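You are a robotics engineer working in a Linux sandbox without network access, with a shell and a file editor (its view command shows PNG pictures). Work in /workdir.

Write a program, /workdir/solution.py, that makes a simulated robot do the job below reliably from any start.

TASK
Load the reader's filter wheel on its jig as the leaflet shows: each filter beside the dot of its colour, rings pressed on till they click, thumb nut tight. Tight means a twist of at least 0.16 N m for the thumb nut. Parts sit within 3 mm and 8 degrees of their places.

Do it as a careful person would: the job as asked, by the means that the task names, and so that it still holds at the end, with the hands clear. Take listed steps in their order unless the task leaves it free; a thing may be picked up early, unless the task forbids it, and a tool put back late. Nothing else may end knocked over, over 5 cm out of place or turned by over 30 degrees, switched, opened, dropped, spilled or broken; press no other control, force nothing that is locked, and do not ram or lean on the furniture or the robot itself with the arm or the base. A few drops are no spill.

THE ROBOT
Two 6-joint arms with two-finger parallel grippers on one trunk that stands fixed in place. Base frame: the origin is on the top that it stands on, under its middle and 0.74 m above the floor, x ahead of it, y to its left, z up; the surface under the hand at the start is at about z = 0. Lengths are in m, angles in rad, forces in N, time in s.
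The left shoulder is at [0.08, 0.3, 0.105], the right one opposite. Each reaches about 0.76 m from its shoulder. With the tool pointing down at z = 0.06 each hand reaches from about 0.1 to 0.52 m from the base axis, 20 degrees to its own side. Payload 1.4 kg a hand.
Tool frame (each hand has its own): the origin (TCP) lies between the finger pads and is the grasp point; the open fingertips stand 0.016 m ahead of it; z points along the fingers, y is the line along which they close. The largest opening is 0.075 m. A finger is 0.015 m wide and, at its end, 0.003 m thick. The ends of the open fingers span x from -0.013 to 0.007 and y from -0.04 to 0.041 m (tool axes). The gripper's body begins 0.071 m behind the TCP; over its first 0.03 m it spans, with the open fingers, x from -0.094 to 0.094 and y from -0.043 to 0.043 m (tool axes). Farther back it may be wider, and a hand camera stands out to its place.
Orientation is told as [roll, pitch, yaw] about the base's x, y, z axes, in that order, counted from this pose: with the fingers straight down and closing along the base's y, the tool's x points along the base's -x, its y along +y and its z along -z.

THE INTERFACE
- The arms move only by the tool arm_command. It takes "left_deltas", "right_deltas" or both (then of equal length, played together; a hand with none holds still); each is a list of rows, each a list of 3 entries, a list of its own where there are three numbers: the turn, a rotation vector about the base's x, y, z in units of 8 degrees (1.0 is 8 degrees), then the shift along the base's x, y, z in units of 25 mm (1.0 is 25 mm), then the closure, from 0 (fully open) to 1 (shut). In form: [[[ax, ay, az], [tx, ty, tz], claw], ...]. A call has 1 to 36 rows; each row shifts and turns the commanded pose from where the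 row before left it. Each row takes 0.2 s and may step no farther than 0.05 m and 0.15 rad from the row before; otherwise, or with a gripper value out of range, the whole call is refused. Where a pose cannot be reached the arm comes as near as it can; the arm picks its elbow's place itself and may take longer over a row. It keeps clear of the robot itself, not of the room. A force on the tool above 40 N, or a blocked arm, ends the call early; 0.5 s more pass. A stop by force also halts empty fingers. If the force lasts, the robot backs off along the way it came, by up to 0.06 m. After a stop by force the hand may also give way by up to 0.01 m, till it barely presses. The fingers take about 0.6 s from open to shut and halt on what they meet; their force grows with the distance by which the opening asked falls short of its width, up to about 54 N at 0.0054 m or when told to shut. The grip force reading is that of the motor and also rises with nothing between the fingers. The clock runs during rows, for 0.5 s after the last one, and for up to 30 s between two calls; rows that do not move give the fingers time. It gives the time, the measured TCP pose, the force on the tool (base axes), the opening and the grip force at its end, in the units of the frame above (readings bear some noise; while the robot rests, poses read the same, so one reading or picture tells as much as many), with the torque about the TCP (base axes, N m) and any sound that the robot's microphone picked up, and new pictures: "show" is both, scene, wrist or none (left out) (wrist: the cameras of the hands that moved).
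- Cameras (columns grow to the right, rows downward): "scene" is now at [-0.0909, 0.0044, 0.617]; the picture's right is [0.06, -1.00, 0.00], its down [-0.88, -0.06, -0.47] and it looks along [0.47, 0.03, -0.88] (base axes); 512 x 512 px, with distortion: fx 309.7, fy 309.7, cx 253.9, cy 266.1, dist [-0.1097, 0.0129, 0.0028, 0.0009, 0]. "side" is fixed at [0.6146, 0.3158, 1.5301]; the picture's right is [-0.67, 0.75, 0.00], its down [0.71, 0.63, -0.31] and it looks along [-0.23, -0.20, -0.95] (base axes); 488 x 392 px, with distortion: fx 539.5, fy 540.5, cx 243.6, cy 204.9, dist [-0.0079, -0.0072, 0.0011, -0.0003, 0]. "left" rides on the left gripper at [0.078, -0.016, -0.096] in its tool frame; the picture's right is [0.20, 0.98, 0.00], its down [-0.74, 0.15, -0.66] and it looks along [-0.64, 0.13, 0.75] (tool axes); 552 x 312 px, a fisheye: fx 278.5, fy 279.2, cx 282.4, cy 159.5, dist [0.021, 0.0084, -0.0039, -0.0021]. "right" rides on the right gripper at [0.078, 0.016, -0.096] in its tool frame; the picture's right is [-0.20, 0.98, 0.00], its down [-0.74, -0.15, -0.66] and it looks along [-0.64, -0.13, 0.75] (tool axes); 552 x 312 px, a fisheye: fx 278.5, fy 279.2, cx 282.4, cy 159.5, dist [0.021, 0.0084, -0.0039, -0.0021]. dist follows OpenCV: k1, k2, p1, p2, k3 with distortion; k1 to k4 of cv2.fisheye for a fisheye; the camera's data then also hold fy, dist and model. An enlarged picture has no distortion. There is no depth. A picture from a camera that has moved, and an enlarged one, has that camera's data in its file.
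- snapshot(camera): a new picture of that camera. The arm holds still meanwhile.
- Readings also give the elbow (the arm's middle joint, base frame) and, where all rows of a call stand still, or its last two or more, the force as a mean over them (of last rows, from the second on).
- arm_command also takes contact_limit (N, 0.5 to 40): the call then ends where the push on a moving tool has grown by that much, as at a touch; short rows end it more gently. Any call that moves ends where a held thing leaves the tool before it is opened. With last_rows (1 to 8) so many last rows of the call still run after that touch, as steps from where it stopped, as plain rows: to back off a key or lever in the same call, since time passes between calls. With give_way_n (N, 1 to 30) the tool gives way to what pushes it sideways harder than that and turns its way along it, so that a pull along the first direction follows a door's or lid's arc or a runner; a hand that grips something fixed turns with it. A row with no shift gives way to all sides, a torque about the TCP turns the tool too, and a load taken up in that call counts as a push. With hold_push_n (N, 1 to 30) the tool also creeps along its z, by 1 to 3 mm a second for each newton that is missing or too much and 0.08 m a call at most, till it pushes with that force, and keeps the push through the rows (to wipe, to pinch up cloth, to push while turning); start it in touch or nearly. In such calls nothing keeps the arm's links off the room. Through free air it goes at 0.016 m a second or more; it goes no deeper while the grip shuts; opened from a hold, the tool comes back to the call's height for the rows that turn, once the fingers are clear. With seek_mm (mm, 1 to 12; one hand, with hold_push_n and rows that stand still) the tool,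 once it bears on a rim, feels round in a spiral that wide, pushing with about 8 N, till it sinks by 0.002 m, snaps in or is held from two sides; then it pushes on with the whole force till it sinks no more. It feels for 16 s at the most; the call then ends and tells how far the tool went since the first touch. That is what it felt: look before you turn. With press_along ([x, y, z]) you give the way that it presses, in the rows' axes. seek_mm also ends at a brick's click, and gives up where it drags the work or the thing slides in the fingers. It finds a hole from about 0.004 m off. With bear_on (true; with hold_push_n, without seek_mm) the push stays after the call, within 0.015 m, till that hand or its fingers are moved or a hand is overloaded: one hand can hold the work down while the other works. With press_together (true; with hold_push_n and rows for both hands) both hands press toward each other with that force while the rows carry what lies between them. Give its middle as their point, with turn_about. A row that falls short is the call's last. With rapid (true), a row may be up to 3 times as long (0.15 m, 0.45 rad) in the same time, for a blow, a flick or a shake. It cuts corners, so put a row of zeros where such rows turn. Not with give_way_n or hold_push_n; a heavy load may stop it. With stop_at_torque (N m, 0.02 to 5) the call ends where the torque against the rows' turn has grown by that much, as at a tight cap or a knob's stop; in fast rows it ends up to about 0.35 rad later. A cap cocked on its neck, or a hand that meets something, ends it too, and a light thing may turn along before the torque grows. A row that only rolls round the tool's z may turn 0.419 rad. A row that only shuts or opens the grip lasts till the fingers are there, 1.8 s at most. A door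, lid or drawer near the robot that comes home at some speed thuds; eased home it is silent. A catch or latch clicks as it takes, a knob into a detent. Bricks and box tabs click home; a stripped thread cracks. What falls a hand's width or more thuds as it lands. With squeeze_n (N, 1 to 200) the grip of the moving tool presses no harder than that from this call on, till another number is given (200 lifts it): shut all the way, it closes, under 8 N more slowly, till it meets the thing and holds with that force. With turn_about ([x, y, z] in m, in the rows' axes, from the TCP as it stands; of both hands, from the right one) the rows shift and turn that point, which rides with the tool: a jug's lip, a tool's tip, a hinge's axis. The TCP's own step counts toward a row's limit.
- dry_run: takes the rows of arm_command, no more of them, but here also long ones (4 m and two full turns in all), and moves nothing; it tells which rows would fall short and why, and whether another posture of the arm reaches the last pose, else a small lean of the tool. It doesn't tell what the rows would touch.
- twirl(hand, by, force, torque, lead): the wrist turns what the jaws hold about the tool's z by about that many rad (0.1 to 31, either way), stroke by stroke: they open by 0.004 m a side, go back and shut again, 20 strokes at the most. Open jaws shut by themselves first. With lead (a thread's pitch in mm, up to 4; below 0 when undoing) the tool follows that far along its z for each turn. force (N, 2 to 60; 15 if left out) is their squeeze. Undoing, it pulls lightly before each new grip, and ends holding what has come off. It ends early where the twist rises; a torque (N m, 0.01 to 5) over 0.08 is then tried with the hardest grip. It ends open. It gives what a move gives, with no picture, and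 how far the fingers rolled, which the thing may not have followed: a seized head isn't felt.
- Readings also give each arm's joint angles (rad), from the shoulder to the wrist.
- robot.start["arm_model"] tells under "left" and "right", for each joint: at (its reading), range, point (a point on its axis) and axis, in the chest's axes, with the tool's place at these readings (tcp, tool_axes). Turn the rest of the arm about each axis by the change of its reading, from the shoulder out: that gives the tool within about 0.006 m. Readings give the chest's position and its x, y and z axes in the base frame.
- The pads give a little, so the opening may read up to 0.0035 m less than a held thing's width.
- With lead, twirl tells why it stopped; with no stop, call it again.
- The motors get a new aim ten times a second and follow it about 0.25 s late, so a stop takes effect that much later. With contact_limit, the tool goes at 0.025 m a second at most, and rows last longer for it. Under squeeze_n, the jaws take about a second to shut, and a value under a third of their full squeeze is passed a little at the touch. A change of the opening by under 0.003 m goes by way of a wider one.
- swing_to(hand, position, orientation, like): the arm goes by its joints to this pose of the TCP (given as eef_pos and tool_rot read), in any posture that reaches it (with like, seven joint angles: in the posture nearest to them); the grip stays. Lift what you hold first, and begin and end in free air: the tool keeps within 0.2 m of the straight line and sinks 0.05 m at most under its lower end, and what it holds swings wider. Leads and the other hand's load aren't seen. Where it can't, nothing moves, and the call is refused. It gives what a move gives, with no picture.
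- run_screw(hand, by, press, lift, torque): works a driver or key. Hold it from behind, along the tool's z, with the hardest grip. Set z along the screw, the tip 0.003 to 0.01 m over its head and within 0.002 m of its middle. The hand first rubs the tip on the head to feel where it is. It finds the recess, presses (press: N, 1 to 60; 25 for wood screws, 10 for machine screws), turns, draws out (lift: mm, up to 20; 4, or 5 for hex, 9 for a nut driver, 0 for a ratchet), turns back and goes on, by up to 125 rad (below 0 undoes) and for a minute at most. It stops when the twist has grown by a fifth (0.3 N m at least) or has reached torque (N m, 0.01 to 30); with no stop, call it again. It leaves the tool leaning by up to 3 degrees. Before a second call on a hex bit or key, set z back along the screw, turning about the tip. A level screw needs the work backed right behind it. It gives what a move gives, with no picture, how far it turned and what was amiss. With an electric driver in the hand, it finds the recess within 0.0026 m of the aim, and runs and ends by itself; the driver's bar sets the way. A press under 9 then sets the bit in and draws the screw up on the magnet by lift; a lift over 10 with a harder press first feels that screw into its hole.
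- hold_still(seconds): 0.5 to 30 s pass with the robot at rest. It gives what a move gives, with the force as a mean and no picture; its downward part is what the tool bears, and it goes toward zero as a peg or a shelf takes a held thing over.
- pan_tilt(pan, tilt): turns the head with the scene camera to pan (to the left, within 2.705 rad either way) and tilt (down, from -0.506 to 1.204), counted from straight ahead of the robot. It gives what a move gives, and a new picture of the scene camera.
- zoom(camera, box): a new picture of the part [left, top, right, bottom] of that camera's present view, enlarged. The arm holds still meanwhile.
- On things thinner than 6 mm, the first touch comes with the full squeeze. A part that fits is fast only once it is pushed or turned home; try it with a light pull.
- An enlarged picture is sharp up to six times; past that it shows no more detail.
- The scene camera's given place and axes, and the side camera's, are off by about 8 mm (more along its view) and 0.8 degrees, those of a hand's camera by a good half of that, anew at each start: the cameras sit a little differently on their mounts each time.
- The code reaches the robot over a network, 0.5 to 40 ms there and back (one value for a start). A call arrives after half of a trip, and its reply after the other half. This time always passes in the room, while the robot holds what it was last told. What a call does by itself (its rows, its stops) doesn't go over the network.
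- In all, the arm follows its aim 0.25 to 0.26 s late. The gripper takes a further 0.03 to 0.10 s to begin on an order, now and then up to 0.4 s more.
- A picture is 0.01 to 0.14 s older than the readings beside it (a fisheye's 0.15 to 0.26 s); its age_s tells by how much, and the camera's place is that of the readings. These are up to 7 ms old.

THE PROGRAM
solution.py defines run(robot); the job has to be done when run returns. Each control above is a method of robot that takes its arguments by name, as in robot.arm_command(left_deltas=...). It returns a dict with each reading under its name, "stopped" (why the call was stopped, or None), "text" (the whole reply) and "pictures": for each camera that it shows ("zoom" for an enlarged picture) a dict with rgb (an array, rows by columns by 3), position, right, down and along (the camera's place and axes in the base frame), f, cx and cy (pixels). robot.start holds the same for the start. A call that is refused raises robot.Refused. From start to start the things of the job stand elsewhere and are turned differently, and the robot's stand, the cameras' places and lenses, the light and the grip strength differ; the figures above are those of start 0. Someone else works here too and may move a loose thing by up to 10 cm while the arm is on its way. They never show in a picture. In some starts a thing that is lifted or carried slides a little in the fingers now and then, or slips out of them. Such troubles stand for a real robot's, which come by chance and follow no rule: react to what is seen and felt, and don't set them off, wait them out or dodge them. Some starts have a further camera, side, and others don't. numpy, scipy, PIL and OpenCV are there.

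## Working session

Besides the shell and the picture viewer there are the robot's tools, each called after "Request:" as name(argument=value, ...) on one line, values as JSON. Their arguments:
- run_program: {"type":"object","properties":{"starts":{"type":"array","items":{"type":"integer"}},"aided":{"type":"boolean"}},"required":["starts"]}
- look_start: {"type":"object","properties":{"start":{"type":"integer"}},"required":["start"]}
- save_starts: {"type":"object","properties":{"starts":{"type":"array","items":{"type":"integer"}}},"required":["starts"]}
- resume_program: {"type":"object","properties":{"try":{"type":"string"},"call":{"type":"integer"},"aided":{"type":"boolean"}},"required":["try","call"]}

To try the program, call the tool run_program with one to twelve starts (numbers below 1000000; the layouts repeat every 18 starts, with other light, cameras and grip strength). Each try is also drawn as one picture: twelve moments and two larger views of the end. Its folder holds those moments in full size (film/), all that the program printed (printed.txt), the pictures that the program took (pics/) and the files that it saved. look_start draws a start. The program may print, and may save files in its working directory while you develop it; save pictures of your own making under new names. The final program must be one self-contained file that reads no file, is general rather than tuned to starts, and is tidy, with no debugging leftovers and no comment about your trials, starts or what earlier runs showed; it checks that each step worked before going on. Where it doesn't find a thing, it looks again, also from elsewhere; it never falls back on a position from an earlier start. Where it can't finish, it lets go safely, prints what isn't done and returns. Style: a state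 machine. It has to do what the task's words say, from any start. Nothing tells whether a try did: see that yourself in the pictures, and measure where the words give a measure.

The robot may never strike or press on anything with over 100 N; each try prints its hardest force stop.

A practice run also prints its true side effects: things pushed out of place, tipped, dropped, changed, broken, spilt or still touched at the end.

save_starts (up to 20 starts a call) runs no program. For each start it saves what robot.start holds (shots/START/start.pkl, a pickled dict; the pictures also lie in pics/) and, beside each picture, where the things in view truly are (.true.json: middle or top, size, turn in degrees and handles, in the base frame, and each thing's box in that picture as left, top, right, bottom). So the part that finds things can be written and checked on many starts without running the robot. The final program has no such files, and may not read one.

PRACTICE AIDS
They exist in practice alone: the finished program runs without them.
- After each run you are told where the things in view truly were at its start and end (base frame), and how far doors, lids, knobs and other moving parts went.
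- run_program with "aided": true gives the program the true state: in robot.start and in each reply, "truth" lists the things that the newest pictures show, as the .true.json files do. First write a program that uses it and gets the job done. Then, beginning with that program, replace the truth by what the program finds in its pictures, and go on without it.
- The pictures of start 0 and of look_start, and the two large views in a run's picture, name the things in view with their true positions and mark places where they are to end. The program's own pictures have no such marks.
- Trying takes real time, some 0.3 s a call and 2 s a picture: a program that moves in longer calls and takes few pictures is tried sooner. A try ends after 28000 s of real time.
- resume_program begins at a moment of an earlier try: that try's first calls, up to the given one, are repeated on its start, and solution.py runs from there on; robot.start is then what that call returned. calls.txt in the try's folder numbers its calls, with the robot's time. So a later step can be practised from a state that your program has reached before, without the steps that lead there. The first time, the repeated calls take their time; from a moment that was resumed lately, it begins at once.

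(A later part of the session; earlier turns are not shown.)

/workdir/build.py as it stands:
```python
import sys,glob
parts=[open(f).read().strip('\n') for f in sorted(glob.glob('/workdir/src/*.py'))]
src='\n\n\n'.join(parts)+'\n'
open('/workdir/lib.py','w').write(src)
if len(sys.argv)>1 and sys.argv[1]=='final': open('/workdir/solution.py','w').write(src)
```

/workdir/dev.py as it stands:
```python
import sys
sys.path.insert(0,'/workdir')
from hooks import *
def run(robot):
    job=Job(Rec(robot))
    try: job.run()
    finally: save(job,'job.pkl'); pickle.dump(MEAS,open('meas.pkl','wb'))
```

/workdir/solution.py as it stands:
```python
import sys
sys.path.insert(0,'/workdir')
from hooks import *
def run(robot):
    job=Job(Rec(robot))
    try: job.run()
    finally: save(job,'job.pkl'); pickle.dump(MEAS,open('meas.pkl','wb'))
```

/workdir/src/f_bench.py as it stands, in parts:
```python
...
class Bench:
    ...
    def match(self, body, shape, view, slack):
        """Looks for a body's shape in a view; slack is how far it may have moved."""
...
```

```bash
cd /workdir && cat src/g_plan.py; cat drop.py; cat st.py; cat rs.py
```

```text
# ---------------------------------------------------------------- choosing grips and ways

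YAWS = np.arange(-180, 180, 10) * DEG
TILTS = np.r_[-32:-8:6, -8:37:4] * DEG
STEEP_TILTS = np.arange(-36, 45, 4) * DEG       # for turning a part over
QUARTER = 90 * DEG
APPROACH = 0.028                # the hand comes straight down on a part from this height
OPEN_PLAY, RELEASE_PLAY = 0.013, 0.006


@dataclass(frozen=True)
class Fit:
    """How a kind of part goes on. The wheel's seat is on the jig, that of all others on the wheel."""

    seat: float                 # the height of its seat there
    hover: float                # how far above the seat it is clear of everything
    gate: float                 # how far above the seat it is about to meet what it fits
    view: float                 # the radius of the view that shows it and what it goes on


FITS = {WHEEL: Fit(0.0143, 0.057, 0.027, 0.12), FILTER: Fit(0.003, 0.03, 0.0115, 0.065), RING: Fit(0.008, 0.03, 0.016, 0.065),
        COVER: Fit(0.0256, 0.033, 0.027, 0.09), NUT: Fit(0.0426, 0.02, 0.01, 0.09)}


def grip_pose(hold, yaw, tilt):
    """Where the tool is when its fingertips reach down to the point hold."""
    rotation = tool_rotation(yaw, tilt)
    position = hold - rotation @ (-0.001, 0, 0.012)
    position[2] = hold[2] - min((rotation @ (x, 0, 0.016))[2] for x in (-0.007, 0.005))
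    return pose(position, rotation)


def hand_yaw(frame):
    return np.arctan2(-frame[..., 0, 1], frame[..., 1, 1])


def slant_of(held):
    """How a part, given in the tool's frame, sits between the fingers: the tilt at which it would be upright."""
    return np.arctan2(-held[..., 0, 2], -held[..., 2, 2])


@dataclass
class Halt:
    """A way to lay a part on the table."""

    cost: float
    place: np.ndarray
    yaw: float
    tilt: float
    pitch: float = 0.0          # by how much the part is still tipped there, in whole quarter turns


@dataclass
class Plan:
    """One way to move a part: with which arm, and how the hand stands as it takes it and lets it go."""

    cost: float
    arm: Arm
    tilt: float
    pick_yaw: float
    put_yaw: float = None       # at its seat; None if it goes to the table, to be taken anew from there
    halt: Halt = None


class Planner:
    def __init__(self, bench):
        self.bench = bench
        self.failed = []            # (arm, tool pose) of the grips that didn't work out

    def costs(self, arm, frames, lift, opening, thing):
        """How awkward each tool pose is, with the way straight up from it; infinite if it won't do."""
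        bench, chain, cost = self.bench, arm.chain, np.full(len(frames), np.inf)
        if norm(frames[0, :3, 3] - chain.foot) > 0.66:
            return cost
        joints, miss = chain.inverse(arm.readings_for([*frames, *(raised(frame, lift) for frame in frames)], 1))
        good = (miss.reshape(2, -1) < 0.3 * MM).all(axis=0)
        if not good.any():
            return cost
        frames, joints, hand = frames[good], joints[np.tile(good, 2)], hand_points(opening, arm.side)
        to_ends = np.minimum(joints - chain.low, chain.high - joints).min(axis=1).reshape(2, -1).min(axis=0)
        to_self = chain.self_room(joints, hand[hand[:, 2] < -0.05]).reshape(2, -1).min(axis=0)
        points = spread_over(frames, hand)
        tips, rest = (bench.clearance(points[:, some], (arm, thing)) for some in (hand[:, 2] > 0.008, hand[:, 2] < 0.008))
        twist = np.abs(wrap(hand_yaw(frames) - chain.azimuth(frames[:, :3, 3])))
        cost[good] = (np.where((tips > 0.4 * MM) & (rest > 2.5 * MM) & (to_self > 0.034), 0, np.inf) + 0.25 * twist
                      + 3 * MM / np.clip(rest, MM, 12 * MM) + 25 * np.maximum(0.22 - to_ends, 0) ** 2
                      + (np.maximum(0.06 - to_self, 0) / 0.01) ** 2 + 60 * np.maximum(0.025 - bench.elbow_room(points), 0))
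        for failed in (frame for other, frame in self.failed if other is arm):
            cost[good] += 1.5 * (np.linalg.norm((frames - failed)[:, :3] * (1, 1, 1, 8), axis=(1, 2)) < 0.3)
        return cost

    def grips(self, arm, thing, hold, lift=APPROACH, play=OPEN_PLAY, tilts=TILTS):
        """The cost of holding the thing with the fingertips at hold, by yaw and tilt."""
        frames = np.array([grip_pose(hold, yaw, tilt) for yaw in YAWS for tilt in tilts])
        return self.costs(arm, frames, lift, thing.kind.width + play, thing).reshape(len(YAWS), len(tilts))

    def allows(self, arm, thing, grip):
        square = abs(grip[:3, 1] @ thing.pose()[:3, 2]) < np.sin(18 * DEG)
        return square and self.costs(arm, grip[None], APPROACH, thing.kind.width + OPEN_PLAY, thing)[0] < np.inf

    def strokes(self, arm, nut, seat):
        """The cost of beginning a clockwise stroke on the nut at its seat, and its length, by yaw and tilt."""
        costs = self.grips(arm, nut, NUT.hold(seat), 0.012)
        lengths = np.cumprod([np.roll(costs, count, axis=0) < 2 for count in range(15)], axis=0).sum(axis=0) - 1
        return np.where(lengths > 3, costs + 0.15 * (14 - lengths), np.inf), lengths * (YAWS[1] - YAWS[0])

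    def fittings(self, arm, thing, seat):
        """The cost of holding the thing as it goes on its seat, by yaw and tilt."""
        if thing.kind is NUT:
            return self.strokes(arm, thing, seat)[0]
        return self.grips(arm, thing, thing.kind.hold(seat), FITS[thing.kind].hover, RELEASE_PLAY)

    @staticmethod
    def pair(arm, picks, puts, turn):
        """The best plan from the two tables of costs; turn is by how much the part has to turn, if it matters."""
        total = picks[:, None] + puts[None] + 1.2 * np.abs(TILTS)
        if turn is not None:
            total[np.abs(wrap(YAWS - YAWS[:, None] - turn)) > 5.01 * DEG] = np.inf
        pick, put, tilt = np.unravel_index(total.argmin(), total.shape)
        return Plan(total.min(), arm, TILTS[tilt], YAWS[pick], YAWS[put])

    def direct(self, thing, seat, picks, puts):
        """The best plan to take the thing to its seat with one grip, given each arm's tables of costs."""
        turn = wrap(yaw_of(seat) - yaw_of(thing.pose())) if thing.kind.mark else None
        return min((self.pair(arm, picks[arm], puts[arm], turn) for arm in picks), key=lambda plan: plan.cost)

    def free_places(self, thing, arms):
        """Places on the table with room for the thing and a hand, the handiest for the arms first."""
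        bench = self.bench
        places = np.stack(np.meshgrid(np.arange(0.1, 0.6, 0.02), np.arange(-0.8, 0.8, 0.02), [0.0]), axis=-1).reshape(-1, 1, 3)
        room = np.minimum(bench.clearance(places, (thing,), table=False), bench.elbow_room(places) - 0.05) - thing.kind.radius
        places, room = places[room > 0.012, 0], room[room > 0.012]
        bother = 0.2 * np.linalg.norm(places - thing.place(), axis=1) - 3 * np.minimum(room, 0.04)
        for arm in arms:
            bother += np.abs(np.linalg.norm(places - arm.chain.foot, axis=1) - 0.3) ** 2 * 5
        chosen = []
        for place in places[np.argsort(bother)[:150]]:
            if all(norm(place - other) > 0.05 for other in chosen):
                chosen.append(place)
        return chosen[:3]

    def indirect(self, thing, seat, picks, puts):
        """The first half of the best plan to take the thing to its seat by way of a halt on the table."""
        best = Plan(np.inf, None, 0, 0)
        for first in (arm for arm in picks if np.isfinite(picks[arm]).any()):
            for second in (arm for arm in puts if np.isfinite(puts[arm]).any()):
                for place in self.free_places(thing, (first, second)):
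                    there = {arm: self.grips(arm, thing, thing.kind.hold(pose(place))) for arm in {first, second}}
                    for turn in YAWS if thing.kind.mark else [None]:
                        rest = None if turn is None else yaw_of(seat) - yaw_of(thing.pose()) - turn
                        one, two = self.pair(first, picks[first], there[first], turn), self.pair(second, there[second], puts[second], rest)
                        if one.cost + two.cost < best.cost:
                            best = Plan(one.cost + two.cost, first, one.tilt, one.pick_yaw, halt=Halt(0, place, one.put_yaw, one.tilt))
        return best

    def halts(self, arm, thing):
        """The ways to lay the thing on the table: upright, or else on its side or its top where it is easy to turn on."""
        kind, found, about = thing.kind, [], len(YAWS) // 2
        heights = (kind.waist, kind.radius, kind.height - kind.waist)[:int(kind.most_lean / QUARTER + 1.1)]
        for place, (quarters, height) in product(self.free_places(thing, [arm]), enumerate(heights)):
            costs = self.grips(arm, thing, place + UP * max(height - 6 * MM, 2 * MM), tilts=STEEP_TILTS)
            # What it would cost to take it again steeply from its top end, by the way that this points.
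            again = np.minimum(np.minimum(costs[:, :2].min(axis=1), np.roll(costs[:, -2:].min(axis=1), about)), 4)
            for sign in (1, -1) if quarters else (0,):
                total = costs + 6 * quarters + abs(sign) * np.roll(again, about * (sign < 0))[:, None]
                found += [Halt(column.min(), place, YAWS[column.argmin()], tilt, sign * quarters * QUARTER)
                          for tilt, column in zip(STEEP_TILTS, total.T) if column.min() < np.inf]
        return found

    @staticmethod
    def halt_costs(halts, kind, slants):
        """The cost of each halt for each slant of a part in the hand, the more the farther it has to topple."""
        miss = np.subtract.outer(slants, [halt.tilt + halt.pitch for halt in halts])
        miss = wrap(2 * miss) / 2 if kind is FILTER else wrap(miss)
        return [halt.cost for halt in halts] + (miss / (8 * DEG)) ** 2

    def halt_for(self, arm, thing):
        """The best way to lay the thing down as it is held; None if there is none."""
        halts = self.halts(arm, thing)
        return halts[self.halt_costs(halts, thing.kind, slant_of(thing.local())).argmin()] if halts else None

    def righting(self, arm, thing):
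        """The best grip on a tumbled thing for laying it down upright, or nearer to that."""
        picks, halts = self.grips(arm, thing, thing.kind.hold(thing.pose()), tilts=STEEP_TILTS), self.halts(arm, thing)
        held = np.array([[tool_rotation(yaw, tilt).T for tilt in STEEP_TILTS] for yaw in YAWS]) @ thing.pose()[:3, :3]
        askew = np.abs(np.arcsin(np.clip(held[..., 1, 2], -1, 1)))
        total = picks + np.where(askew < 14 * DEG, (askew / (8 * DEG)) ** 2, np.inf)
        total += self.halt_costs(halts, thing.kind, slant_of(held)).min(axis=-1, initial=np.inf)
        yaw, tilt = np.unravel_index(total.argmin(), total.shape)
        return Plan(total.min(), arm, STEEP_TILTS[tilt], YAWS[yaw])

    def way(self, arm, goal, load=None):
        """Readings along a clear way through the air to the goal, or as near to it as the joints allow."""
        points = hand_points(max(arm.opening, 0.03), arm.side)
        if load is not None:
            points = np.vstack([points, load.kind.rims(load.local())])
        here, best = arm.pose(), None
        for rise in (0, 0.025, 0.05, 0.08, 0.12, 0.17):
            top = min(here[2, 3], goal[2, 3]) + rise
            stops = [backed(frame, max(top - frame[2, 3], 0)) for frame in (here, goal)] + [goal]
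            joints = np.vstack([arm.joints, arm.chain.inverse(arm.readings_for(stops), 0.02)[0]])
            joints = np.vstack([np.linspace(one, two, int(np.abs(two - one).max() / 0.07) + 2)[1:]
                                for one, two in zip(joints, joints[1:])])
            readings = arm.chain.forward(joints)[0]
            frames = np.array([here] + [nudged(reading, error) for reading, error in zip(readings, arm.errors(joints))])
            swept = spread_over(frames, points)
            gaps = np.minimum.reduce([self.bench.clearance(swept, (arm, load)), self.bench.elbow_room(swept),
                                      2 * (arm.chain.self_room(np.vstack([arm.joints, joints]), points) - 0.04)])
            wanted = np.minimum(*(gaps[end] + 0.25 * np.linalg.norm((frames - frames[end])[:, :2, 3], axis=1) for end in (0, -1)))
            spare = (gaps - np.minimum(wanted, 0.031) + MM).min()
            if best is None or spare > best[0]:
                best = spare, readings
            if spare >= 0:
                break
        return best[1]
"""development: making strays"""
from hooks import *
def fetch(job,part,tilt=None):
    pl=job.planner; best=None
    for arm in job.bench.arms:
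        c=pl.grips(arm,part,part.kind.hold(part.pose()))+(1.2*abs(TILTS) if tilt is None else 3*abs(TILTS-tilt*DEG)); i,j=np.unravel_index(c.argmin(),c.shape)
        if best is None or c.min()<best.cost: best=Plan(c.min(),arm,TILTS[j],YAWS[i],YAWS[i])
    job.plan,job.part=best,part; job.step=next(s for s in job.waiting if s.kind is part.kind)
    assert job.approach() is State.GRIP; job.grip(); return best
def drop(job,place,tilt,twist=0):
    arm=job.arm; az=arm.chain.azimuth(np.array(place))+twist*DEG
    R=tool_rotation(az,tilt*DEG); goal=pose(place,R); job.travel(arm,goal,snug=False)
    arm.set_opening(0.06); job.bench.forget(job.part); job.travel(arm,raised(arm.pose(),.03),snug=False)
"""summary of the states of runs"""
import sys,re
for run in sys.argv[1:]:
    L=open(run+'/log.txt').read().split('\n'); out=[]; line=''
    for l in L:
        m=re.match(r'=== \[(\d+)\] (\w+)',l)
        if m:
            if m[2]=='CHOOSE': out.append(line); line=f'[{m[1]}]'
            else: line+=' '+m[2].lower()
        elif l.startswith('PLAN'): line+=' '+re.sub(r'\s+',' ',l[5:])+' :'
        elif l.startswith('DOTS'): line+=l[4:]
    out.append(line)
    print(run)
    for l in out:
        l=re.sub(r'( turn_nut)+',lambda m:' turn_nut x%d'%(len(m[0])//9),l).replace(' approach grip carry align insert press release',' ok').replace(' approach grip carry align insert release',' ok')
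        print('  ',l)
"""statistics of insertions and releases"""
import sys,re,collections,numpy as np
np.set_printoptions(precision=2,suppress=True,linewidth=200)
Z=collections.defaultdict(list); S=collections.defaultdict(list); L=[]; LAG=collections.defaultdict(list); SP=collections.defaultdict(list)
for run in sys.argv[1:]:
    st=kind=None
    for l in open(run+'/log.txt'):
        m=re.match(r'=== \[(\d+)\] (\w+) ?(.*)',l)
        if m: st=m[2]; kind=next((k for k in('wheel','filter','ring','cover','nut') if k in m[3]),None); first=True; n=m[1]; continue
        if st=='INSERT' and l.startswith('  OFFSET'): Z[kind].append((float(re.findall(r'-?\d+\.?\d*',l)[2]),run[-9:],n))
        m=re.search(r'match (\w+) share (\S+) n (\d+)',l)
        if m and st=='RELEASE' and m[1]==kind and first: S[kind].append((float(m[2]),run[-9:],n)); first=False
        m=re.search(r'lag (\S+) (\S+)',l)
        if m and st in('APPROACH','CARRY','CHOOSE','SEARCH','SURVEY','FINISH','TURN_NUT','GRIP'): LAG[st].append((float(m[1]),float(m[2])))
for k in Z: v=np.array([x[0] for x in Z[k]]); print('z',k,len(v),np.percentile(v,[0,10,50,90,100]),sorted(Z[k])[-4:] if k!='ring' else '')
for k in S: v=np.array([x[0] for x in S[k]]); print('share',k,len(v),np.percentile(v,[0,10,50,90,100]),sorted(S[k])[:5])
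for k in LAG: print('lag',k,np.percentile(LAG[k],[50,99,100],axis=0).T)
```

```bash
cd /workdir && python3 build.py && cp dev.py solution.py && du -sh runs && df -h . | tail -1
```

```text
4.6G	runs
/dev/vda        252G  6.2G   75G   8% /
```

Request:
run_program(starts=[12,3])

```text
start 12: the program ran to its end; ended at 1078 s after 478 calls; force stops 0; side effects: none; picture: runs/038_start12/film.png
truly, at the start (base frame, m): filter wheel middle [0.323, 0.224, 0.013], turned 178.0 degrees; purple filter middle [0.425, -0.259, 0.009], turned -110.0 degrees; blue filter middle [0.266, -0.019, 0.009], turned 44.0 degrees; green filter middle [0.336, -0.353, 0.009], turned -29.0 degrees; yellow filter middle [0.176, -0.313, 0.009], turned -40.0 degrees; orange filter middle [0.266, -0.212, 0.009], turned -174.0 degrees; red filter middle [0.202, 0.055, 0.009], turned 40.0 degrees; dust cover middle [0.596, 0.338, 0.009], turned -92.0 degrees; retaining ring middle [0.334, -0.115, 0.008], turned 127.0 degrees; retaining ring middle [0.404, -0.184, 0.008], turned -77.0 degrees; retaining ring middle [0.369, -0.273, 0.008], turned -174.0 degrees; retaining ring middle [0.452, -0.095, 0.008], turned 102.0 degrees; retaining ring middle [0.468, -0.199, 0.008], turned -78.0 degrees; retaining ring middle [0.554, -0.272, 0.008], turned -25.0 degrees; thumb nut middle [0.465, 0.204, 0.012], turned 31.0 degrees; red sample tube middle [0.268, -0.431, 0.065], turned -90.0 degrees
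truly, at the end (base frame, m): filter wheel middle [0.387, 0.02, 0.027], turned -91.0 degrees; purple filter middle [0.386, -0.032, 0.026], turned -90.0 degrees; blue filter middle [0.431, -0.007, 0.026], turned 64.0 degrees; green filter middle [0.432, 0.045, 0.026], turned 19.0 degrees; yellow filter middle [0.387, 0.072, 0.026], turned 49.0 degrees; orange filter middle [0.342, 0.046, 0.026], turned -144.0 degrees; red filter middle [0.341, -0.006, 0.026], turned 148.0 degrees; dust cover middle [0.387, 0.019, 0.049], turned -132.0 degrees; retaining ring middle [0.342, 0.046, 0.03], turned 147.0 degrees; retaining ring middle [0.341, -0.006, 0.03], turned -47.0 degrees; retaining ring middle [0.431, -0.007, 0.03], turned -155.0 degrees; retaining ring middle [0.387, 0.072, 0.03], turned 101.0 degrees; retaining ring middle [0.386, -0.032, 0.03], turned -59.0 degrees; retaining ring middle [0.432, 0.045, 0.03], turned -68.0 degrees; thumb nut middle [0.387, 0.02, 0.069], turned 18.0 degrees; blue sample tube middle [0.268, -0.557, 0.065], turned -90.0 degrees
The filter wheel is loaded.

start 3: the program ran to its end; ended at 893 s after 409 calls; force stops 0; side effects: none; picture: runs/038_start3/film.png
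truly, at the start (base frame, m): filter wheel middle [0.252, 0.205, 0.013], turned -33.0 degrees; purple filter middle [0.323, -0.201, 0.009], turned 154.0 degrees; blue filter middle [0.228, -0.108, 0.009], turned 132.0 degrees; green filter middle [0.26, -0.38, 0.009], turned 6.0 degrees; yellow filter middle [0.244, -0.175, 0.009], turned -109.0 degrees; orange filter middle [0.294, -0.308, 0.009], turned 163.0 degrees; red filter middle [0.212, -0.029, 0.009], turned 77.0 degrees; dust cover middle [0.395, 0.408, 0.009], turned 85.0 degrees; retaining ring middle [0.365, -0.094, 0.008], turned -33.0 degrees; retaining ring middle [0.407, -0.242, 0.008], turned -99.0 degrees; retaining ring middle [0.418, -0.324, 0.008], turned 98.0 degrees; retaining ring middle [0.471, -0.104, 0.008], turned 67.0 degrees; retaining ring middle [0.504, -0.232, 0.008], turned -152.0 degrees; retaining ring middle [0.556, -0.329, 0.008], turned -119.0 degrees; thumb nut middle [0.481, 0.115, 0.012], turned -66.0 degrees; red sample tube middle [0.268, -0.431, 0.065], turned -90.0 degrees
truly, at the end (base frame, m): filter wheel middle [0.387, 0.02, 0.027], turned -90.0 degrees; purple filter middle [0.387, -0.033, 0.026], turned 174.0 degrees; blue filter middle [0.431, -0.006, 0.026], turned 162.0 degrees; green filter middle [0.431, 0.046, 0.026], turned 138.0 degrees; yellow filter middle [0.386, 0.072, 0.026], turned -70.0 degrees; orange filter middle [0.341, 0.045, 0.026], turned -147.0 degrees; red filter middle [0.341, -0.007, 0.026], turned 67.0 degrees; dust cover middle [0.387, 0.02, 0.049], turned 27.0 degrees; retaining ring middle [0.432, 0.046, 0.03], turned -3.0 degrees; retaining ring middle [0.342, -0.007, 0.03], turned -59.0 degrees; retaining ring middle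 [0.342, 0.045, 0.03], turned 147.0 degrees; retaining ring middle [0.387, -0.032, 0.03], turned 57.0 degrees; retaining ring middle [0.386, 0.072, 0.03], turned -112.0 degrees; retaining ring middle [0.432, -0.006, 0.03], turned -99.0 degrees; thumb nut middle [0.387, 0.02, 0.069], turned -69.0 degrees; blue sample tube middle [0.268, -0.557, 0.065], turned -90.0 degrees
The filter wheel is loaded.
```

```bash
cd /workdir && python3 st.py runs/038_start* && python3 rs.py runs/038_start*
```

```text
runs/038_start12
    survey
   [26] wheel <- wheel [334.28 217.42 0.02] left cost 1.37 tilt 16 pick -110 put -20 cpu 1.4 : ok
   [60] read_dots ['red', 'purple', 'blue', 'green', 'yellow', 'orange']
   [63] red filter at pocket 1 <- red filter [201.48 55.51 -0.01] left cost 0.68 tilt 8 pick -60 put -50 cpu 11.7 : approach recover search
   [80] purple filter at pocket 2 <- purple filter [ 426.84 -260.41 -0.01] right cost 0.76 tilt 8 pick 10 put 30 cpu 9.4 : ok
   [100] orange filter at pocket 6 <- orange filter [ 266.48 -211.68 -0.01] right cost 0.78 tilt 12 pick 20 put 50 cpu 10.1 : ok
   [117] blue filter at pocket 3 <- blue filter [265.03 -20. -0. ] left cost 0.85 tilt 16 pick -60 put -40 cpu 6.5 : ok
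   [137] green filter at pocket 4 <- green filter [ 338.09 -354. -0.01] right cost 0.94 tilt 20 pick -10 put 40 cpu 4.7 : ok
   [159] red filter at pocket 1 <- red filter [119.05 8.3 -0.01] left cost 1.61 tilt 32 pick -170 put -50 cpu 3.5 : ok
   [180] yellow filter at pocket 5 <- yellow filter [ 177.57 -313.82 -0.01] right cost 2.16 tilt 16 pick -40 put 50 cpu 1.8 : ok
   [202] ring at pocket 1 <- ring [ 405.36 -184.72 -0.04] right cost 0.74 tilt 8 pick 20 put 50 cpu 10.2 : ok
   [221] ring at pocket 6 <- ring [ 335.18 -117.31 -0.01] right cost 0.84 tilt 12 pick 30 put 50 cpu 8.2 : ok
   [246] ring at pocket 3 <- ring [ 371.08 -274.16 0.01] right cost 0.95 tilt 16 pick 0 put 20 cpu 7.5 : ok
   [267] ring at pocket 5 <- ring [453.72 -97.65 -0.01] right cost 1.05 tilt 20 pick 50 put 50 cpu 4.7 : ok
   [287] ring at pocket 2 <- ring [ 470.31 -199.63 0.02] right cost 1.38 tilt 28 pick -10 put 10 cpu 2.8 : ok
   [307] ring at pocket 4 <- ring [ 556.77 -274.25 -0.01] right cost 2.83 tilt 36 pick 70 put 70 cpu 1.3 : approach grip carry align insert align insert align insert set_down review
   [347] ring at pocket 4 <- ring [ 323.15 -137.87 0. ] left cost 0.98 tilt 16 pick -60 put -50 cpu 1.8 : ok
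   [368] cover <- cover [596.43 335.31 0.04] left cost 0.94 tilt 20 pick 0 put -40 cpu 1.3 : ok
   [388] nut <- nut [467.2 202.52 -0.01] left cost 1.29 tilt 24 pick -10 put 20 cpu 1.7 : approach grip carry align start_nut turn_nut x13 finish
runs/038_start3
    survey
   [26] wheel <- wheel [254.46 203.7 0. ] left cost 1.06 tilt 16 pick -10 put -70 cpu 1.8 : ok
   [54] read_dots ['red', 'purple', 'blue', 'green', 'yellow', 'orange']
   [57] red filter at pocket 1 <- red filter [213.16 -30.5 -0.02] right cost 0.69 tilt 8 pick 60 put 50 cpu 12.6 : ok
   [79] purple filter at pocket 2 <- purple filter [ 323.67 -204.05 -0.01] right cost 0.76 tilt 12 pick 20 put 40 cpu 7.6 : ok
   [96] orange filter at pocket 6 <- orange filter [ 295.87 -309.92 -0.01] right cost 0.80 tilt 12 pick 0 put 50 cpu 6.9 : ok
   [113] blue filter at pocket 3 <- blue filter [ 229.86 -107.27 -0.06] left cost 0.85 tilt 16 pick -70 put -40 cpu 4.7 : ok
   [133] yellow filter at pocket 5 <- yellow filter [ 245.21 -176.2 -0.01] left cost 0.93 tilt 16 pick -70 put -30 cpu 3.3 : ok
   [150] green filter at pocket 4 <- green filter [ 261.55 -382.08 0.03] right cost 2.87 tilt 36 pick -90 put 40 cpu 1.3 : ok
   [171] ring at pocket 1 <- ring [ 408.95 -244.99 -0.01] right cost 0.78 tilt 8 pick 10 put 50 cpu 9.0 : ok
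   [190] ring at pocket 6 <- ring [ 420.11 -326.8 0. ] right cost 0.87 tilt 12 pick 0 put 50 cpu 7.6 : ok
   [209] ring at pocket 5 <- ring [ 506.29 -233.92 0.01] right cost 0.95 tilt 20 pick 10 put 50 cpu 6.1 : ok
   [230] ring at pocket 3 <- ring [ 558.12 -330.93 -0.01] right cost 0.97 tilt 16 pick 0 put 20 cpu 4.9 : ok
   [250] ring at pocket 2 <- ring [ 472.01 -105.48 -0.01] right cost 0.98 tilt 12 pick 20 put 10 cpu 3.2 : ok
   [268] ring at pocket 4 <- ring [366. -94.73 -0. ] left cost 1.10 tilt 16 pick -80 put -50 cpu 1.7 : ok
   [290] cover <- cover [396.42 407.78 0.06] left cost 0.84 tilt 12 pick 20 put -40 cpu 1.3 : ok
   [309] nut <- nut [482.25 114.69 -0.02] left cost 1.30 tilt 24 pick -20 put 20 cpu 1.7 : approach grip carry align start_nut turn_nut x13 finish
z wheel 2 [0.75 0.76 0.81 0.87 0.88] [(0.75, '8_start12', '53'), (0.88, '38_start3', '47')]
z filter 12 [-0.66 -0.45 -0.02  0.35  1.61] [(0.05, '8_start12', '197'), (0.06, '38_start3', '91'), (0.38, '8_start12', '132'), (1.61, '8_start12', '112')]
z ring 15 [-0.62 -0.44  0.62 13.42 14.41] 
z cover 2 [-0.04 -0.01  0.1   0.2   0.23] [(-0.04, '8_start12', '381'), (0.23, '38_start3', '302')]
share wheel 2 [0.72 0.72 0.72 0.73 0.73] [(0.72, '38_start3', '51'), (0.73, '8_start12', '57')]
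share filter 12 [0.8  0.89 0.93 0.96 0.97] [(0.8, '38_start3', '168'), (0.89, '38_start3', '93'), (0.9, '8_start12', '97'), (0.92, '38_start3', '110'), (0.92, '38_start3', '130')]
share ring 12 [0.76 0.79 0.87 0.91 0.92] [(0.76, '38_start3', '187'), (0.79, '38_start3', '287'), (0.82, '38_start3', '206'), (0.82, '8_start12', '304'), (0.84, '38_start3', '265')]
share cover 2 [0.94 0.94 0.95 0.96 0.96] [(0.94, '38_start3', '306'), (0.96, '8_start12', '385')]
lag SURVEY [[1.75 3.06 3.1 ]
 [0.15 0.2  0.2 ]]
lag APPROACH [[1.2 3.7 3.7]
 [0.2 0.6 0.6]]
lag GRIP [[1.1  3.31 3.6 ]
 [0.2  0.5  0.6 ]]
lag CARRY [[1.2  3.04 3.1 ]
 [0.2  0.67 0.7 ]]
lag SEARCH [[6.1 6.1 6.1]
 [0.3 0.3 0.3]]
lag TURN_NUT [[1.4  3.36 4.4 ]
 [0.3  2.8  3.3 ]]
lag FINISH [[1.5  5.32 5.5 ]
 [0.55 1.3  1.3 ]]
```

```bash
cd /workdir && cat lg.py; python3 lg.py 038_12 63 81 | cut -c1-260; echo; python3 lg.py 038_12 307 347 | cut -c1-260
```

```text
"""the log of a run between two call numbers, shortened"""
import sys,re
run,a,b=sys.argv[1],int(sys.argv[2]),int(sys.argv[3]); n=0
if not run.startswith('runs'): run='runs/'+run.replace('_','_start')
for l in open(run+'/log.txt'):
    m=re.search(r'\[(\d+)\]',l)
    if m: n=int(m[1])
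    if a<=n<=b and not l.startswith(('   ->','FOUND')):
        l=re.sub(r'\s+',' ',l.strip()).replace('[ ','[').replace(' ]',']')
        l=re.sub(r' rest \[.*','',l); l=re.sub(r"\{'stopped in.*",'',l).replace(' {} ',' ').replace('; the commanded pose is now the measured one','')
        l=re.sub(r'(\.\d)\d+',r'\1',l) if 'share' not in l else re.sub(r'(share \d\.\d\d.*? at )(.*)',lambda m:m[1]+re.sub(r'(\.\d)\d+',r'\1',m[2]),l)
        print(l[:260])
[63] match wheel share 0.76 n 479 at [386.9 17.9 15.2] d [-0.2 -0.3 0.0] [-0.5 -0.1 0.2]
DOTS ['red', 'purple', 'blue', 'green', 'yellow', 'orange']
=== [63] CHOOSE
PLAN red filter at pocket 1 <- red filter [201.4 55.5 -0.0] left cost 0.6 tilt 8 pick -60 put -50 cpu 11.7
=== [63] APPROACH red filter at pocket 1
[65] t=143.0 left rows 53 at [195. 65.5 97.2] yaw -60 lean 8.5 open 37.7 lag 1.5 0.6 F [-0.1 -0.5 0.4] M [0.0, 0.0, -0.0]
[66] match filter share 0.81 n 126 at [201.2 53.8 -0.1] d [-0.1 -0.1 0.0] [-0.2 -1.6 -0.0]
[66] match filter share 0.81 n 125 at [201.8 55.5 -0.2] d [-0.0 -0.1 -0.0] [0.0 -0.1 -0.1]
[66] match filter share 0.81 n 119 at [264.5 -17.7 0.7] d [0.0 -0.0 0.] [13.0 -16.2 0.7]
[67] t=146.6 left rows 13 at [201.5 57.1 55.2] yaw -60 lean 8.4 open 37.7 lag 2.0 0.4 F [0.5 0.8 -0.3] M [0.0, 0.0, 0.0]
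[68] match filter share 0.00 n 0 at [198.5 47.4 0.0] d [0.0 -0. -0.0] [-3.2 -8.1 0.0]
[68] match filter share 0.00 n 0 at [198.4 47.5 0.2] d [0.0 -0. -0.0] [-3.3 -8.0 0.3]
=== [68] RECOVER red filter at pocket 1
[69] t=148.1 left rows 2 at [200.9 56.8 55.2] yaw -60 lean 8.4 open 37.7 lag 1.3 0.2 F [-0.7 0.6 0.3] M [0.0, -0.0, 0.0]
[70] t=150.0 left rows 7 at [197.0 64.3 94.9] yaw -60 lean 8.3 open 37.7 lag 2.7 0.2 F [-0.6 -0.3 0.3] M [-0.0, 0.0, -0.0]
=== [70] SEARCH
[72] t=160.8 left rows 47 at [-5.9 661.2 214.5] yaw 100 lean 30.2 open 37.7 lag 6.1 0.3 F [0.7 -1.9 -2.2] M [0.0, -0.0, 0.0]
[73] match filter share 0.84 n 119 at [265.7 -19.5 -0.5] d [-0.1 -0.2 0.] [1.0 0.0 -0.5]
[73] match ring share 0.89 n 195 at [335.3 -117.0 -1.1] d [-0.0 -0.0 0.] [0.6 -0.4 -1.1]
[73] match ring share 0.50 n 145 at [335.2 -116.9 14.4] d [-0.1 -0.1 -0.] [0.5 -0.4 -0.5]
[73] match ring share 0.94 n 207 at [453.6 -97.5 -0.4] d [0.1 -0.1 0.] [0.9 0.0 -0.4]
[73] match ring share 0.53 n 150 at [453.6 -97.5 14.9] d [0.1 -0.2 0.] [0.9 -0.0 -0.0]
[73] match nut share 0.98 n 121 at [467.0 202.7 -0.8] d [-0.1 -0.1 0.] [2.3 1.3 -0.8]
[75] match filter share 0.86 n 127 at [119.7 8.3 -1.5] d [-0.2 -0.1 -0.] [2.0 -0.0 -1.5]
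[76] match filter share 0.84 n 134 at [338.6 -354.3 -0.2] d [-0.2 -0.1 -0.] [0.9 -0.7 -0.2]
[76] match filter share 0.84 n 134 at [428.0 -260.5 -0.6] d [-0.2 -0.0 -0.] [1.3 -1. -0.6]
[76] match filter share 0.85 n 133 at [267.9 -212.7 -1.3] d [-0.1 -0.2 0.] [0.2 -1.1 -1.3]
[76] match ring share 0.93 n 202 at [406.3 -184.8 -0.9] d [-0.0 0.0 0.] [0.6 -0.2 -0.9]
[76] match ring share 0.54 n 151 at [406.2 -184.7 14.5] d [-0.1 -0.1 -0.] [0.5 -0.2 -0.4]
[76] match ring share 0.91 n 199 at [371.4 -274.0 -0.3] d [-0.1 -0.0 0.] [0.7 -0.4 -0.3]
[76] match ring share 0.54 n 152 at [371.4 -273.9 15.1] d [-0.1 -0.2 -0.] [0.7 -0.3 0.1]
[76] match ring share 0.92 n 203 at [471.3 -199.3 -0.8] d [-0.1 0.0 -0.] [0.6 0.2 -0.8]
[76] match ring share 0.55 n 153 at [471.2 -199.2 14.7] d [-0.1 -0.0 -0.] [0.5 0.2 -0.3]
[76] match ring share 0.95 n 211 at [557.8 -273.8 -0.3] d [-0.2 -0.1 -0.] [0.1 -0.2 -0.3]
[76] match ring share 0.57 n 157 at [557.8 -273.8 15.] d [-0.2 -0.2 0.] [0.1 -0.2 0.]
[77] match filter share 0.84 n 132 at [177.8 -314.2 -1.1] d [-0.3 -0.0 0.] [1.1 -0.7 -1.1]
[77] match nut share 0.55 n 64 at [169.6 -305.1 0.3] d [-0.1 -0.0 0.] [-0.0 -0.6 0.3]
[79] match cover share 0.79 n 178 at [595.8 335.4 0.4] d [0.2 -1.0 0.] [-1.8 -0.9 0.4]
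[79] match filter share 0.45 n 67 at [594.4 335.2 0.8] d [-0.0 0.1 0.] [0.7 0.7 0.8]
=== [80] CHOOSE
PLAN purple filter at pocket 2 <- purple filter [426.8 -260.4 -0.0] right cost 0.7 tilt 8 pick 10 put 30 cpu 9.4
=== [80] APPROACH purple filter at pocket 2

[307] match wheel share 0.68 n 67 at [387.1 18.4 15.4] d [0.0 0.0 0.1] [-0.7 0.4 0.6]
[307] match ring share 0.82 n 119 at [388.0 -33.7 22.1] d [0.1 -0.5 0.] [0.6 0.2 -0.6]
OFFSET [0.1 0.1 -0.2]
=== [307] CHOOSE
PLAN ring at pocket 4 <- ring [556.7 -274.2 -0.0] right cost 2.8 tilt 36 pick 70 put 70 cpu 1.3
=== [307] APPROACH ring at pocket 4
[309] t=685.4 right rows 56 at [535.5 -328.1 90.4] yaw 70 lean 36.1 open 52.5 lag 2.1 0.4 F [1.1 0.2 1.] M [-0.0, 0.0, 0.0]
[310] match ring share 0.87 n 184 at [555.8 -272.2 1.0] d [0.1 -0.5 -1.2] [-0.9 1.9 1.0]
[310] match ring share 0.88 n 186 at [556.5 -274.0 0.0] d [-0.0 -0.3 0.8] [-0.0 0. 0.0]
[311] t=689.0 right rows 13 at [552.5 -282.7 48.7] yaw 70 lean 36.1 open 52.5 lag 1.8 0.5 F [-2.3 -0.7 -0.4] M [0.0, -0.0, -0.0]
[312] match ring share 0.59 n 119 at [555.6 -273.9 0.4] d [0.1 -0.1 -0.1] [-0.8 0.0 0.4]
[312] match ring share 0.59 n 119 at [555.6 -273.9 0.4] d [0.1 -0.1 -0.0] [-0.8 0.0 0.4]
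=== [312] GRIP ring at pocket 4
[313] t=691.2 right rows 6 at [553.4 -280.5 20.7] yaw 70 lean 36.0 open 52.5 lag 0.9 0.3 F [0.4 0.1 -0.1] M [-0.0, -0.0, 0.0]
[314] t=692.9 right rows 2 at [554.1 -279.2 20.3] yaw 70 lean 36.0 open 37.7 lag 1.2 0.1 F [-1.8 0.6 -0.2] M [0.0, -0.0, -0.0]
[315] t=694.6 right rows 6 at [554.2 -278.2 46.7] yaw 70 lean 36.0 open 37.7 lag 1.7 0.2 F [-0.5 0. -1.7] M [-0.0, 0.0, 0.0]
[316] match ring share 0.64 n 90 at [556.1 -272.7 28.6] d [0.0 -0.2 0.1] [-0.0 0.1 2.1]
[316] match ring share 0.64 n 90 at [556.1 -272.6 28.6] d [0.1 -0.2 0.1] [-0.0 0.1 2.1]
=== [316] CARRY ring at pocket 4
[317] t=702.6 right rows 33 at [430.8 38.3 71.6] yaw 70 lean 35.7 open 36.0 lag 1.0 0.1 F [-1.4 -1.4 0.2] M [0.0, 0.0, 0.0]
=== [317] ALIGN ring at pocket 4
[318] match ring share 0.69 n 91 at [433.5 43.9 54.2] d [-0.5 0.2 -0.0] [0.1 0.6 0.8]
[318] match wheel share 0.87 n 98 at [387.4 18.4 14.3] d [-0.1 0.0 -0.0] [-0.6 0.5 -0.3]
OFF True [0.7 -0.0 32.1] lean 0.7 held [4.7 0.1 18.0]
[319] t=705.7 right rows 10 at [431. 36.1 56.3] yaw 70 lean 36.1 open 36.0 lag 1.0 0.2 F [0. 0.4 0.7] M [0.0, 0.0, -0.0]
[320] match ring share 0.71 n 96 at [433.9 45.2 38.0] d [0.4 -0.6 0.3] [0.8 2.5 -0.8]
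[320] match wheel share 0.76 n 84 at [387.9 17.8 14.6] d [0.0 -0.0 0.] [-0.1 -0.1 -0.1]
OFF True [-0.1 -0.7 16.4] lean 0.5 held [4.7 0.1 18.0]
OFFSET [-0.1 -0.7 16.4]
=== [320] INSERT ring at pocket 4
[321] t=708.0 right rows 6 at [431.2 36.4 47.3] yaw 70 lean 36.0 open 36.0 lag 0.6 0.2 F [0.4 -0.6 1.1] M [-0.0, 0.0, 0.0]
[322] t=709.5 right rows 5 at [431.5 37.2 43.4] yaw 70 lean 36.2 open 36.0 lag 4.4 0.2 F [-0.4 -1.4 7.4] M [-0.1, 0.0, -0.0]
[323] match ring share 0.72 n 87 at [434.6 46.3 25.2] d [0.4 -0.7 0.3] [0.9 2.5 -0.8]
[323] match wheel share 0.67 n 50 at [387.9 18. 13.8] d [0.2 -0.1 0.1] [-0.1 0.0 -0.8]
OFF True [0.4 0.2 4.1] lean 0.5 held [4.7 0.1 18.0]
[324] t=712.0 right rows 7 at [432.5 37.9 52.4] yaw 70 lean 36.0 open 36.0 lag 3.6 0.1 F [0. -0.6 -1.5] M [0.0, 0.0, 0.0]
OFFSET [1.2 0.8 12.4]
=== [324] ALIGN ring at pocket 4
[325] match ring share 0.68 n 91 at [435.4 46.5 34.2] d [0.3 -0.6 0.3] [0.8 2.1 -0.6]
[325] match wheel share 0.71 n 78 at [388.6 18.3 15.8] d [0.1 -0.0 0.0] [0.6 0.3 1.1]
OFF True [0.6 0.5 11.5] lean 0.6 held [4.7 0.1 18.0]
[326] t=715.0 right rows 10 at [429.9 36.7 56.6] yaw 70 lean 36.1 open 36.0 lag 1.6 0.2 F [0.7 0.5 2.] M [-0.0, 0.0, 0.0]
[327] match ring share 0.72 n 97 at [432.9 45.6 38.5] d [0.3 -0.6 0.3] [0.8 2.3 -0.7]
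[327] match wheel share 0.71 n 81 at [387.4 18.0 14.5] d [0.0 -0.0 -0.0] [-0.6 0.0 -0.2]
OFF True [-0.7 -0.3 16.9] lean 0.4 held [4.7 0.1 18.0]
OFFSET [-0.7 -0.3 16.9]
=== [327] INSERT ring at pocket 4
[328] t=717.3 right rows 6 at [431.8 37.0 48.0] yaw 70 lean 36.1 open 36.0 lag 0.8 0.1 F [-0.4 -1.1 1.1] M [-0.0, 0.0, 0.0]
[329] t=718.8 right rows 5 at [431.5 37.0 43.0] yaw 70 lean 36.3 open 36.0 lag 4.1 0.1 F [-2. -2.7 6.8] M [-0.1, 0.0, 0.0]
[330] match ring share 0.71 n 86 at [434.6 45.9 24.8] d [0.4 -0.6 0.3] [0.9 2.4 -0.7]
[330] match wheel share 0.73 n 54 at [387.8 17.6 13.5] d [0.1 -0.0 0.0] [-0.1 -0.2 -1.1]
OFF True [0.4 0.2 4.1] lean 0.3 held [4.7 0.1 18.0]
[331] t=721.4 right rows 7 at [431.8 36.6 54.3] yaw 70 lean 36.1 open 36.0 lag 1.6 0.2 F [1.2 0.5 -1.6] M [0.0, 0.0, -0.0]
OFFSET [0.5 -0.4 14.4]
=== [331] ALIGN ring at pocket 4
[332] match ring share 0.74 n 99 at [434.8 45.8 36.0] d [0.3 -0.7 0.3] [0.9 2.7 -0.8]
[332] match wheel share 0.77 n 85 at [388.8 17.7 15.7] d [0.1 -0.0 -0.0] [0.7 -0.2 1.0]
OFF True [-0.1 -0.2 13.5] lean 0.5 held [4.7 0.1 18.0]
OFFSET [-0.1 -0.2 13.5]
=== [332] INSERT ring at pocket 4
[333] t=723.6 right rows 6 at [430.5 36.9 46.3] yaw 70 lean 36.2 open 36.0 lag 1.1 0.0 F [1.1 0.8 1.] M [-0.0, 0.0, 0.0]
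[334] t=725.0 right rows 4 at [431.0 37.2 43.3] yaw 70 lean 36.2 open 36.0 lag 2.9 0.1 F [0.3 -0.7 6.5] M [-0.1, 0.1, 0.0]
[335] match ring share 0.71 n 86 at [434.1 46.1 25.1] d [0.3 -0.5 0.2] [0.9 2.4 -0.7]
[335] match wheel share 0.79 n 59 at [387.7 17.8 13.8] d [0.1 -0.0 -0.1] [-0.3 -0.1 -0.8]
OFF True [0.1 0.3 4.1] lean 0.5 held [4.7 0.1 18.0]
[336] t=727.4 right rows 6 at [430.7 37.2 53.9] yaw 70 lean 36.0 open 36.0 lag 2.0 0.1 F [0.4 -0.5 -0.9] M [0.0, 0.0, -0.0]
OFFSET [-0.4 0.1 14.0]
=== [336] SET_DOWN ring at pocket 4
[337] t=729.1 right rows 6 at [430.5 39.1 69.9] yaw 70 lean 36.1 open 36.0 lag 2.1 0.3 F [0.2 0.2 -1.2] M [0.0, -0.0, 0.0]
HALT slant 36 (array([320., -140., 0.]), 'cost 0.3 yaw 30 tilt 36 pitch 0')
[338] t=743.6 right rows 32 at [314.5 -143.5 46.7] yaw 30 lean 36.4 open 36.0 lag 1.7 0.4 F [-0.7 -0.6 0.4] M [0.0, 0.0, 0.0]
[339] match ring share 0.70 n 94 at [321.0 -139.5 29.2] d [-0.4 0.2 0.1] [0.6 0.4 -0.1]
[340] t=745.6 right rows 5 at [313.7 -143.8 23.8] yaw 30 lean 36.1 open 36.0 lag 0.6 0.3 F [-1.7 -1.1 0.1] M [0.0, -0.0, -0.0]
[341] t=747.1 right rows 5 at [316.7 -142.1 19.3] yaw 30 lean 36.8 open 36.0 lag 4.6 0.8 F [-3.1 -2. 6.1] M [-0.0, 0.1, -0.0]
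[342] t=748.5 right rows 4 at [317.5 -142.1 19.8] yaw 30 lean 37.0 open 36.0 lag 0.9 0.3 F [1.3 0.8 0.9] M [-0.0, 0.0, -0.0]
[343] t=749.6 right rows 2 at [317.1 -141.4 19.8] yaw 30 lean 37.0 open 52.4 lag 0.9 0.3 F [0.4 0.8 -0.4] M [0.0, 0.0, -0.0]
[344] t=751.4 right rows 6 at [314.9 -140.5 47.9] yaw 30 lean 37.0 open 52.4 lag 1.9 0.2 F [0.6 -0.1 -0.3] M [0.0, -0.0, 0.0]
=== [344] REVIEW ring at pocket 4
[346] t=762.0 right rows 46 at [-3.4 -664.1 209.1] yaw -100 lean 30.4 open 52.4 lag 0.9 0.5 F [0.6 1.9 -1.7] M [-0.0, 0.0, -0.0]
[347] match wheel share 0.81 n 186 at [387.6 17.8 14.5] d [-0.0 -0.1 -0.1] [-0.4 -0.1 -0.2]
[347] match filter share 0.90 n 111 at [433.0 43.4 17.9] d [-0.3 -0.9 0.] [-0.3 0.1 0.2]
=== [347] CHOOSE
PLAN ring at pocket 4 <- ring [323.1 -137.8 0.] left cost 0.9 tilt 16 pick -60 put -50 cpu 1.8
=== [347] APPROACH ring at pocket 4
```

```bash
cd /workdir && cat > pr.py <<'EOF'
"""statistics of ring presses"""
import sys,re,collections
C=collections.Counter(); odd=[]
for run in sys.argv[1:]:
    st=None; z=None
    try: L=open(run+'/log.txt').read().split('\n')
    except: continue
    for l in L:
        m=re.match(r'=== \[(\d+)\] (\w+) ?(.*)',l)
        if m: st=m[2]; n=m[1]; pushes=0; ring='ring' in m[3]; continue
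        if st=='INSERT' and ring and l.startswith('  OFF '): z=float(re.findall(r'-?\d+\.?\d*',l)[2])
        if st=='INSERT' and ring and 'seek' in l: odd.append((run[5:],n,'seek'))
        if st=='PRESS' and 'hold_push' in l: pushes+=1
        if st=='PRESS' and l.startswith('   ->'):
            C[pushes,l[6:],round(z)]+=1
            if pushes>1: odd.append((run[5:],n,pushes,l[6:],z))
for k in sorted(C): print(k,C[k])
print(odd)
EOF
python3 pr.py runs/03[0-8]_start*
```

```text
(0, 'RELEASE', -1) 10
(0, 'RELEASE', 0) 47
(0, 'RELEASE', 1) 6
(1, 'RELEASE', 0) 12
(1, 'RELEASE', 1) 37
(1, 'RELEASE', 2) 4
(1, 'RELEASE', 3) 1
(3, 'ALIGN', 2) 19
(3, 'ALIGN', 3) 1
(3, 'SET_DOWN', 1) 1
(3, 'SET_DOWN', 2) 9
[('037_start12', '286', 3, 'ALIGN', 2.63), ('037_start12', '302', 3, 'ALIGN', 2.34), ('037_start12', '320', 3, 'SET_DOWN', 2.42), ('037_start12', '348', 3, 'ALIGN', 1.89), ('037_start12', '364', 3, 'ALIGN', 1.74), ('037_start12', '378', 3, 'SET_DOWN', 1.71), ('037_start12', '403', 3, 'ALIGN', 2.0), ('037_start12', '419', 3, 'ALIGN', 2.26), ('037_start12', '435', 3, 'SET_DOWN', 1.74), ('037_start12', '461', 3, 'ALIGN', 1.61), ('037_start12', '475', 3, 'ALIGN', 1.59), ('037_start12', '491', 3, 'SET_DOWN', 1.65), ('037_start12', '520', 3, 'ALIGN', 1.96), ('037_start12', '534', 3, 'ALIGN', 1.62), ('037_start12', '548', 3, 'SET_DOWN', 1.69), ('037_start12', '575', 3, 'ALIGN', 1.83), ('037_start12', '587', 3, 'ALIGN', 1.73), ('037_start12', '603', 3, 'SET_DOWN', 1.97), ('037_start12', '628', 3, 'ALIGN', 1.72), ('037_start12', '644', 3, 'ALIGN', 1.7), ('037_start12', '660', 3, 'SET_DOWN', 1.81), ('037_start12', '688', 3, 'ALIGN', 1.98), ('037_start12', '702', 3, 'ALIGN', 1.59), ('037_start12', '716', 3, 'SET_DOWN', 1.67), ('037_start12', '743', 3, 'ALIGN', 1.76), ('037_start12',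 '757', 3, 'ALIGN', 1.64), ('037_start12', '771', 3, 'SET_DOWN', 1.46), ('037_start12', '796', 3, 'ALIGN', 1.61), ('037_start12', '812', 3, 'ALIGN', 1.88), ('037_start12', '828', 3, 'SET_DOWN', 1.56)]
```

```bash
cd /workdir && cat pic.py; python3 pic.py 038_12 520 318 320 323 327 330 335 && echo ok
```

```text
"""montage of the pictures of some calls of a run"""
from hooks import *
import sys
run='runs/'+sys.argv[1].replace('_','_start'); c=calls(run); size=int(sys.argv[2]); ims=[]
import re
first=int(re.search(r'\[(\d+)\]',open(run+'/log.txt').read())[1]); off=0
if 'RESUMED' in open(run+'/log.txt').read(200): off=int(re.search(r'RESUMED (\d+)',open(run+'/log.txt').read(200))[1])
if os.environ.get('OFF'): off=int(os.environ['OFF'])
for n in map(int,sys.argv[3:]):
    p=list(decode(c[n-off][2])['pictures'].values())[0]; im=p['rgb'][:,:,::-1]; s=size/max(im.shape[:2]); im=cv2.resize(im,None,fx=s,fy=s,interpolation=cv2.INTER_AREA)
    o=np.zeros((size,size,3),np.uint8); o[:im.shape[0],:im.shape[1]]=im[:size,:size]; cv2.putText(o,str(n),(4,20),0,.7,(0,255,255),2); ims.append(o)
cols=max(1,min(len(ims),1560//size)); ims+=[ims[0]*0]*(-len(ims)%cols)
cv2.imwrite('tmp/a.png',np.vstack([np.hstack(ims[i:i+cols]) for i in range(0,len(ims),cols)]))
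ok
```

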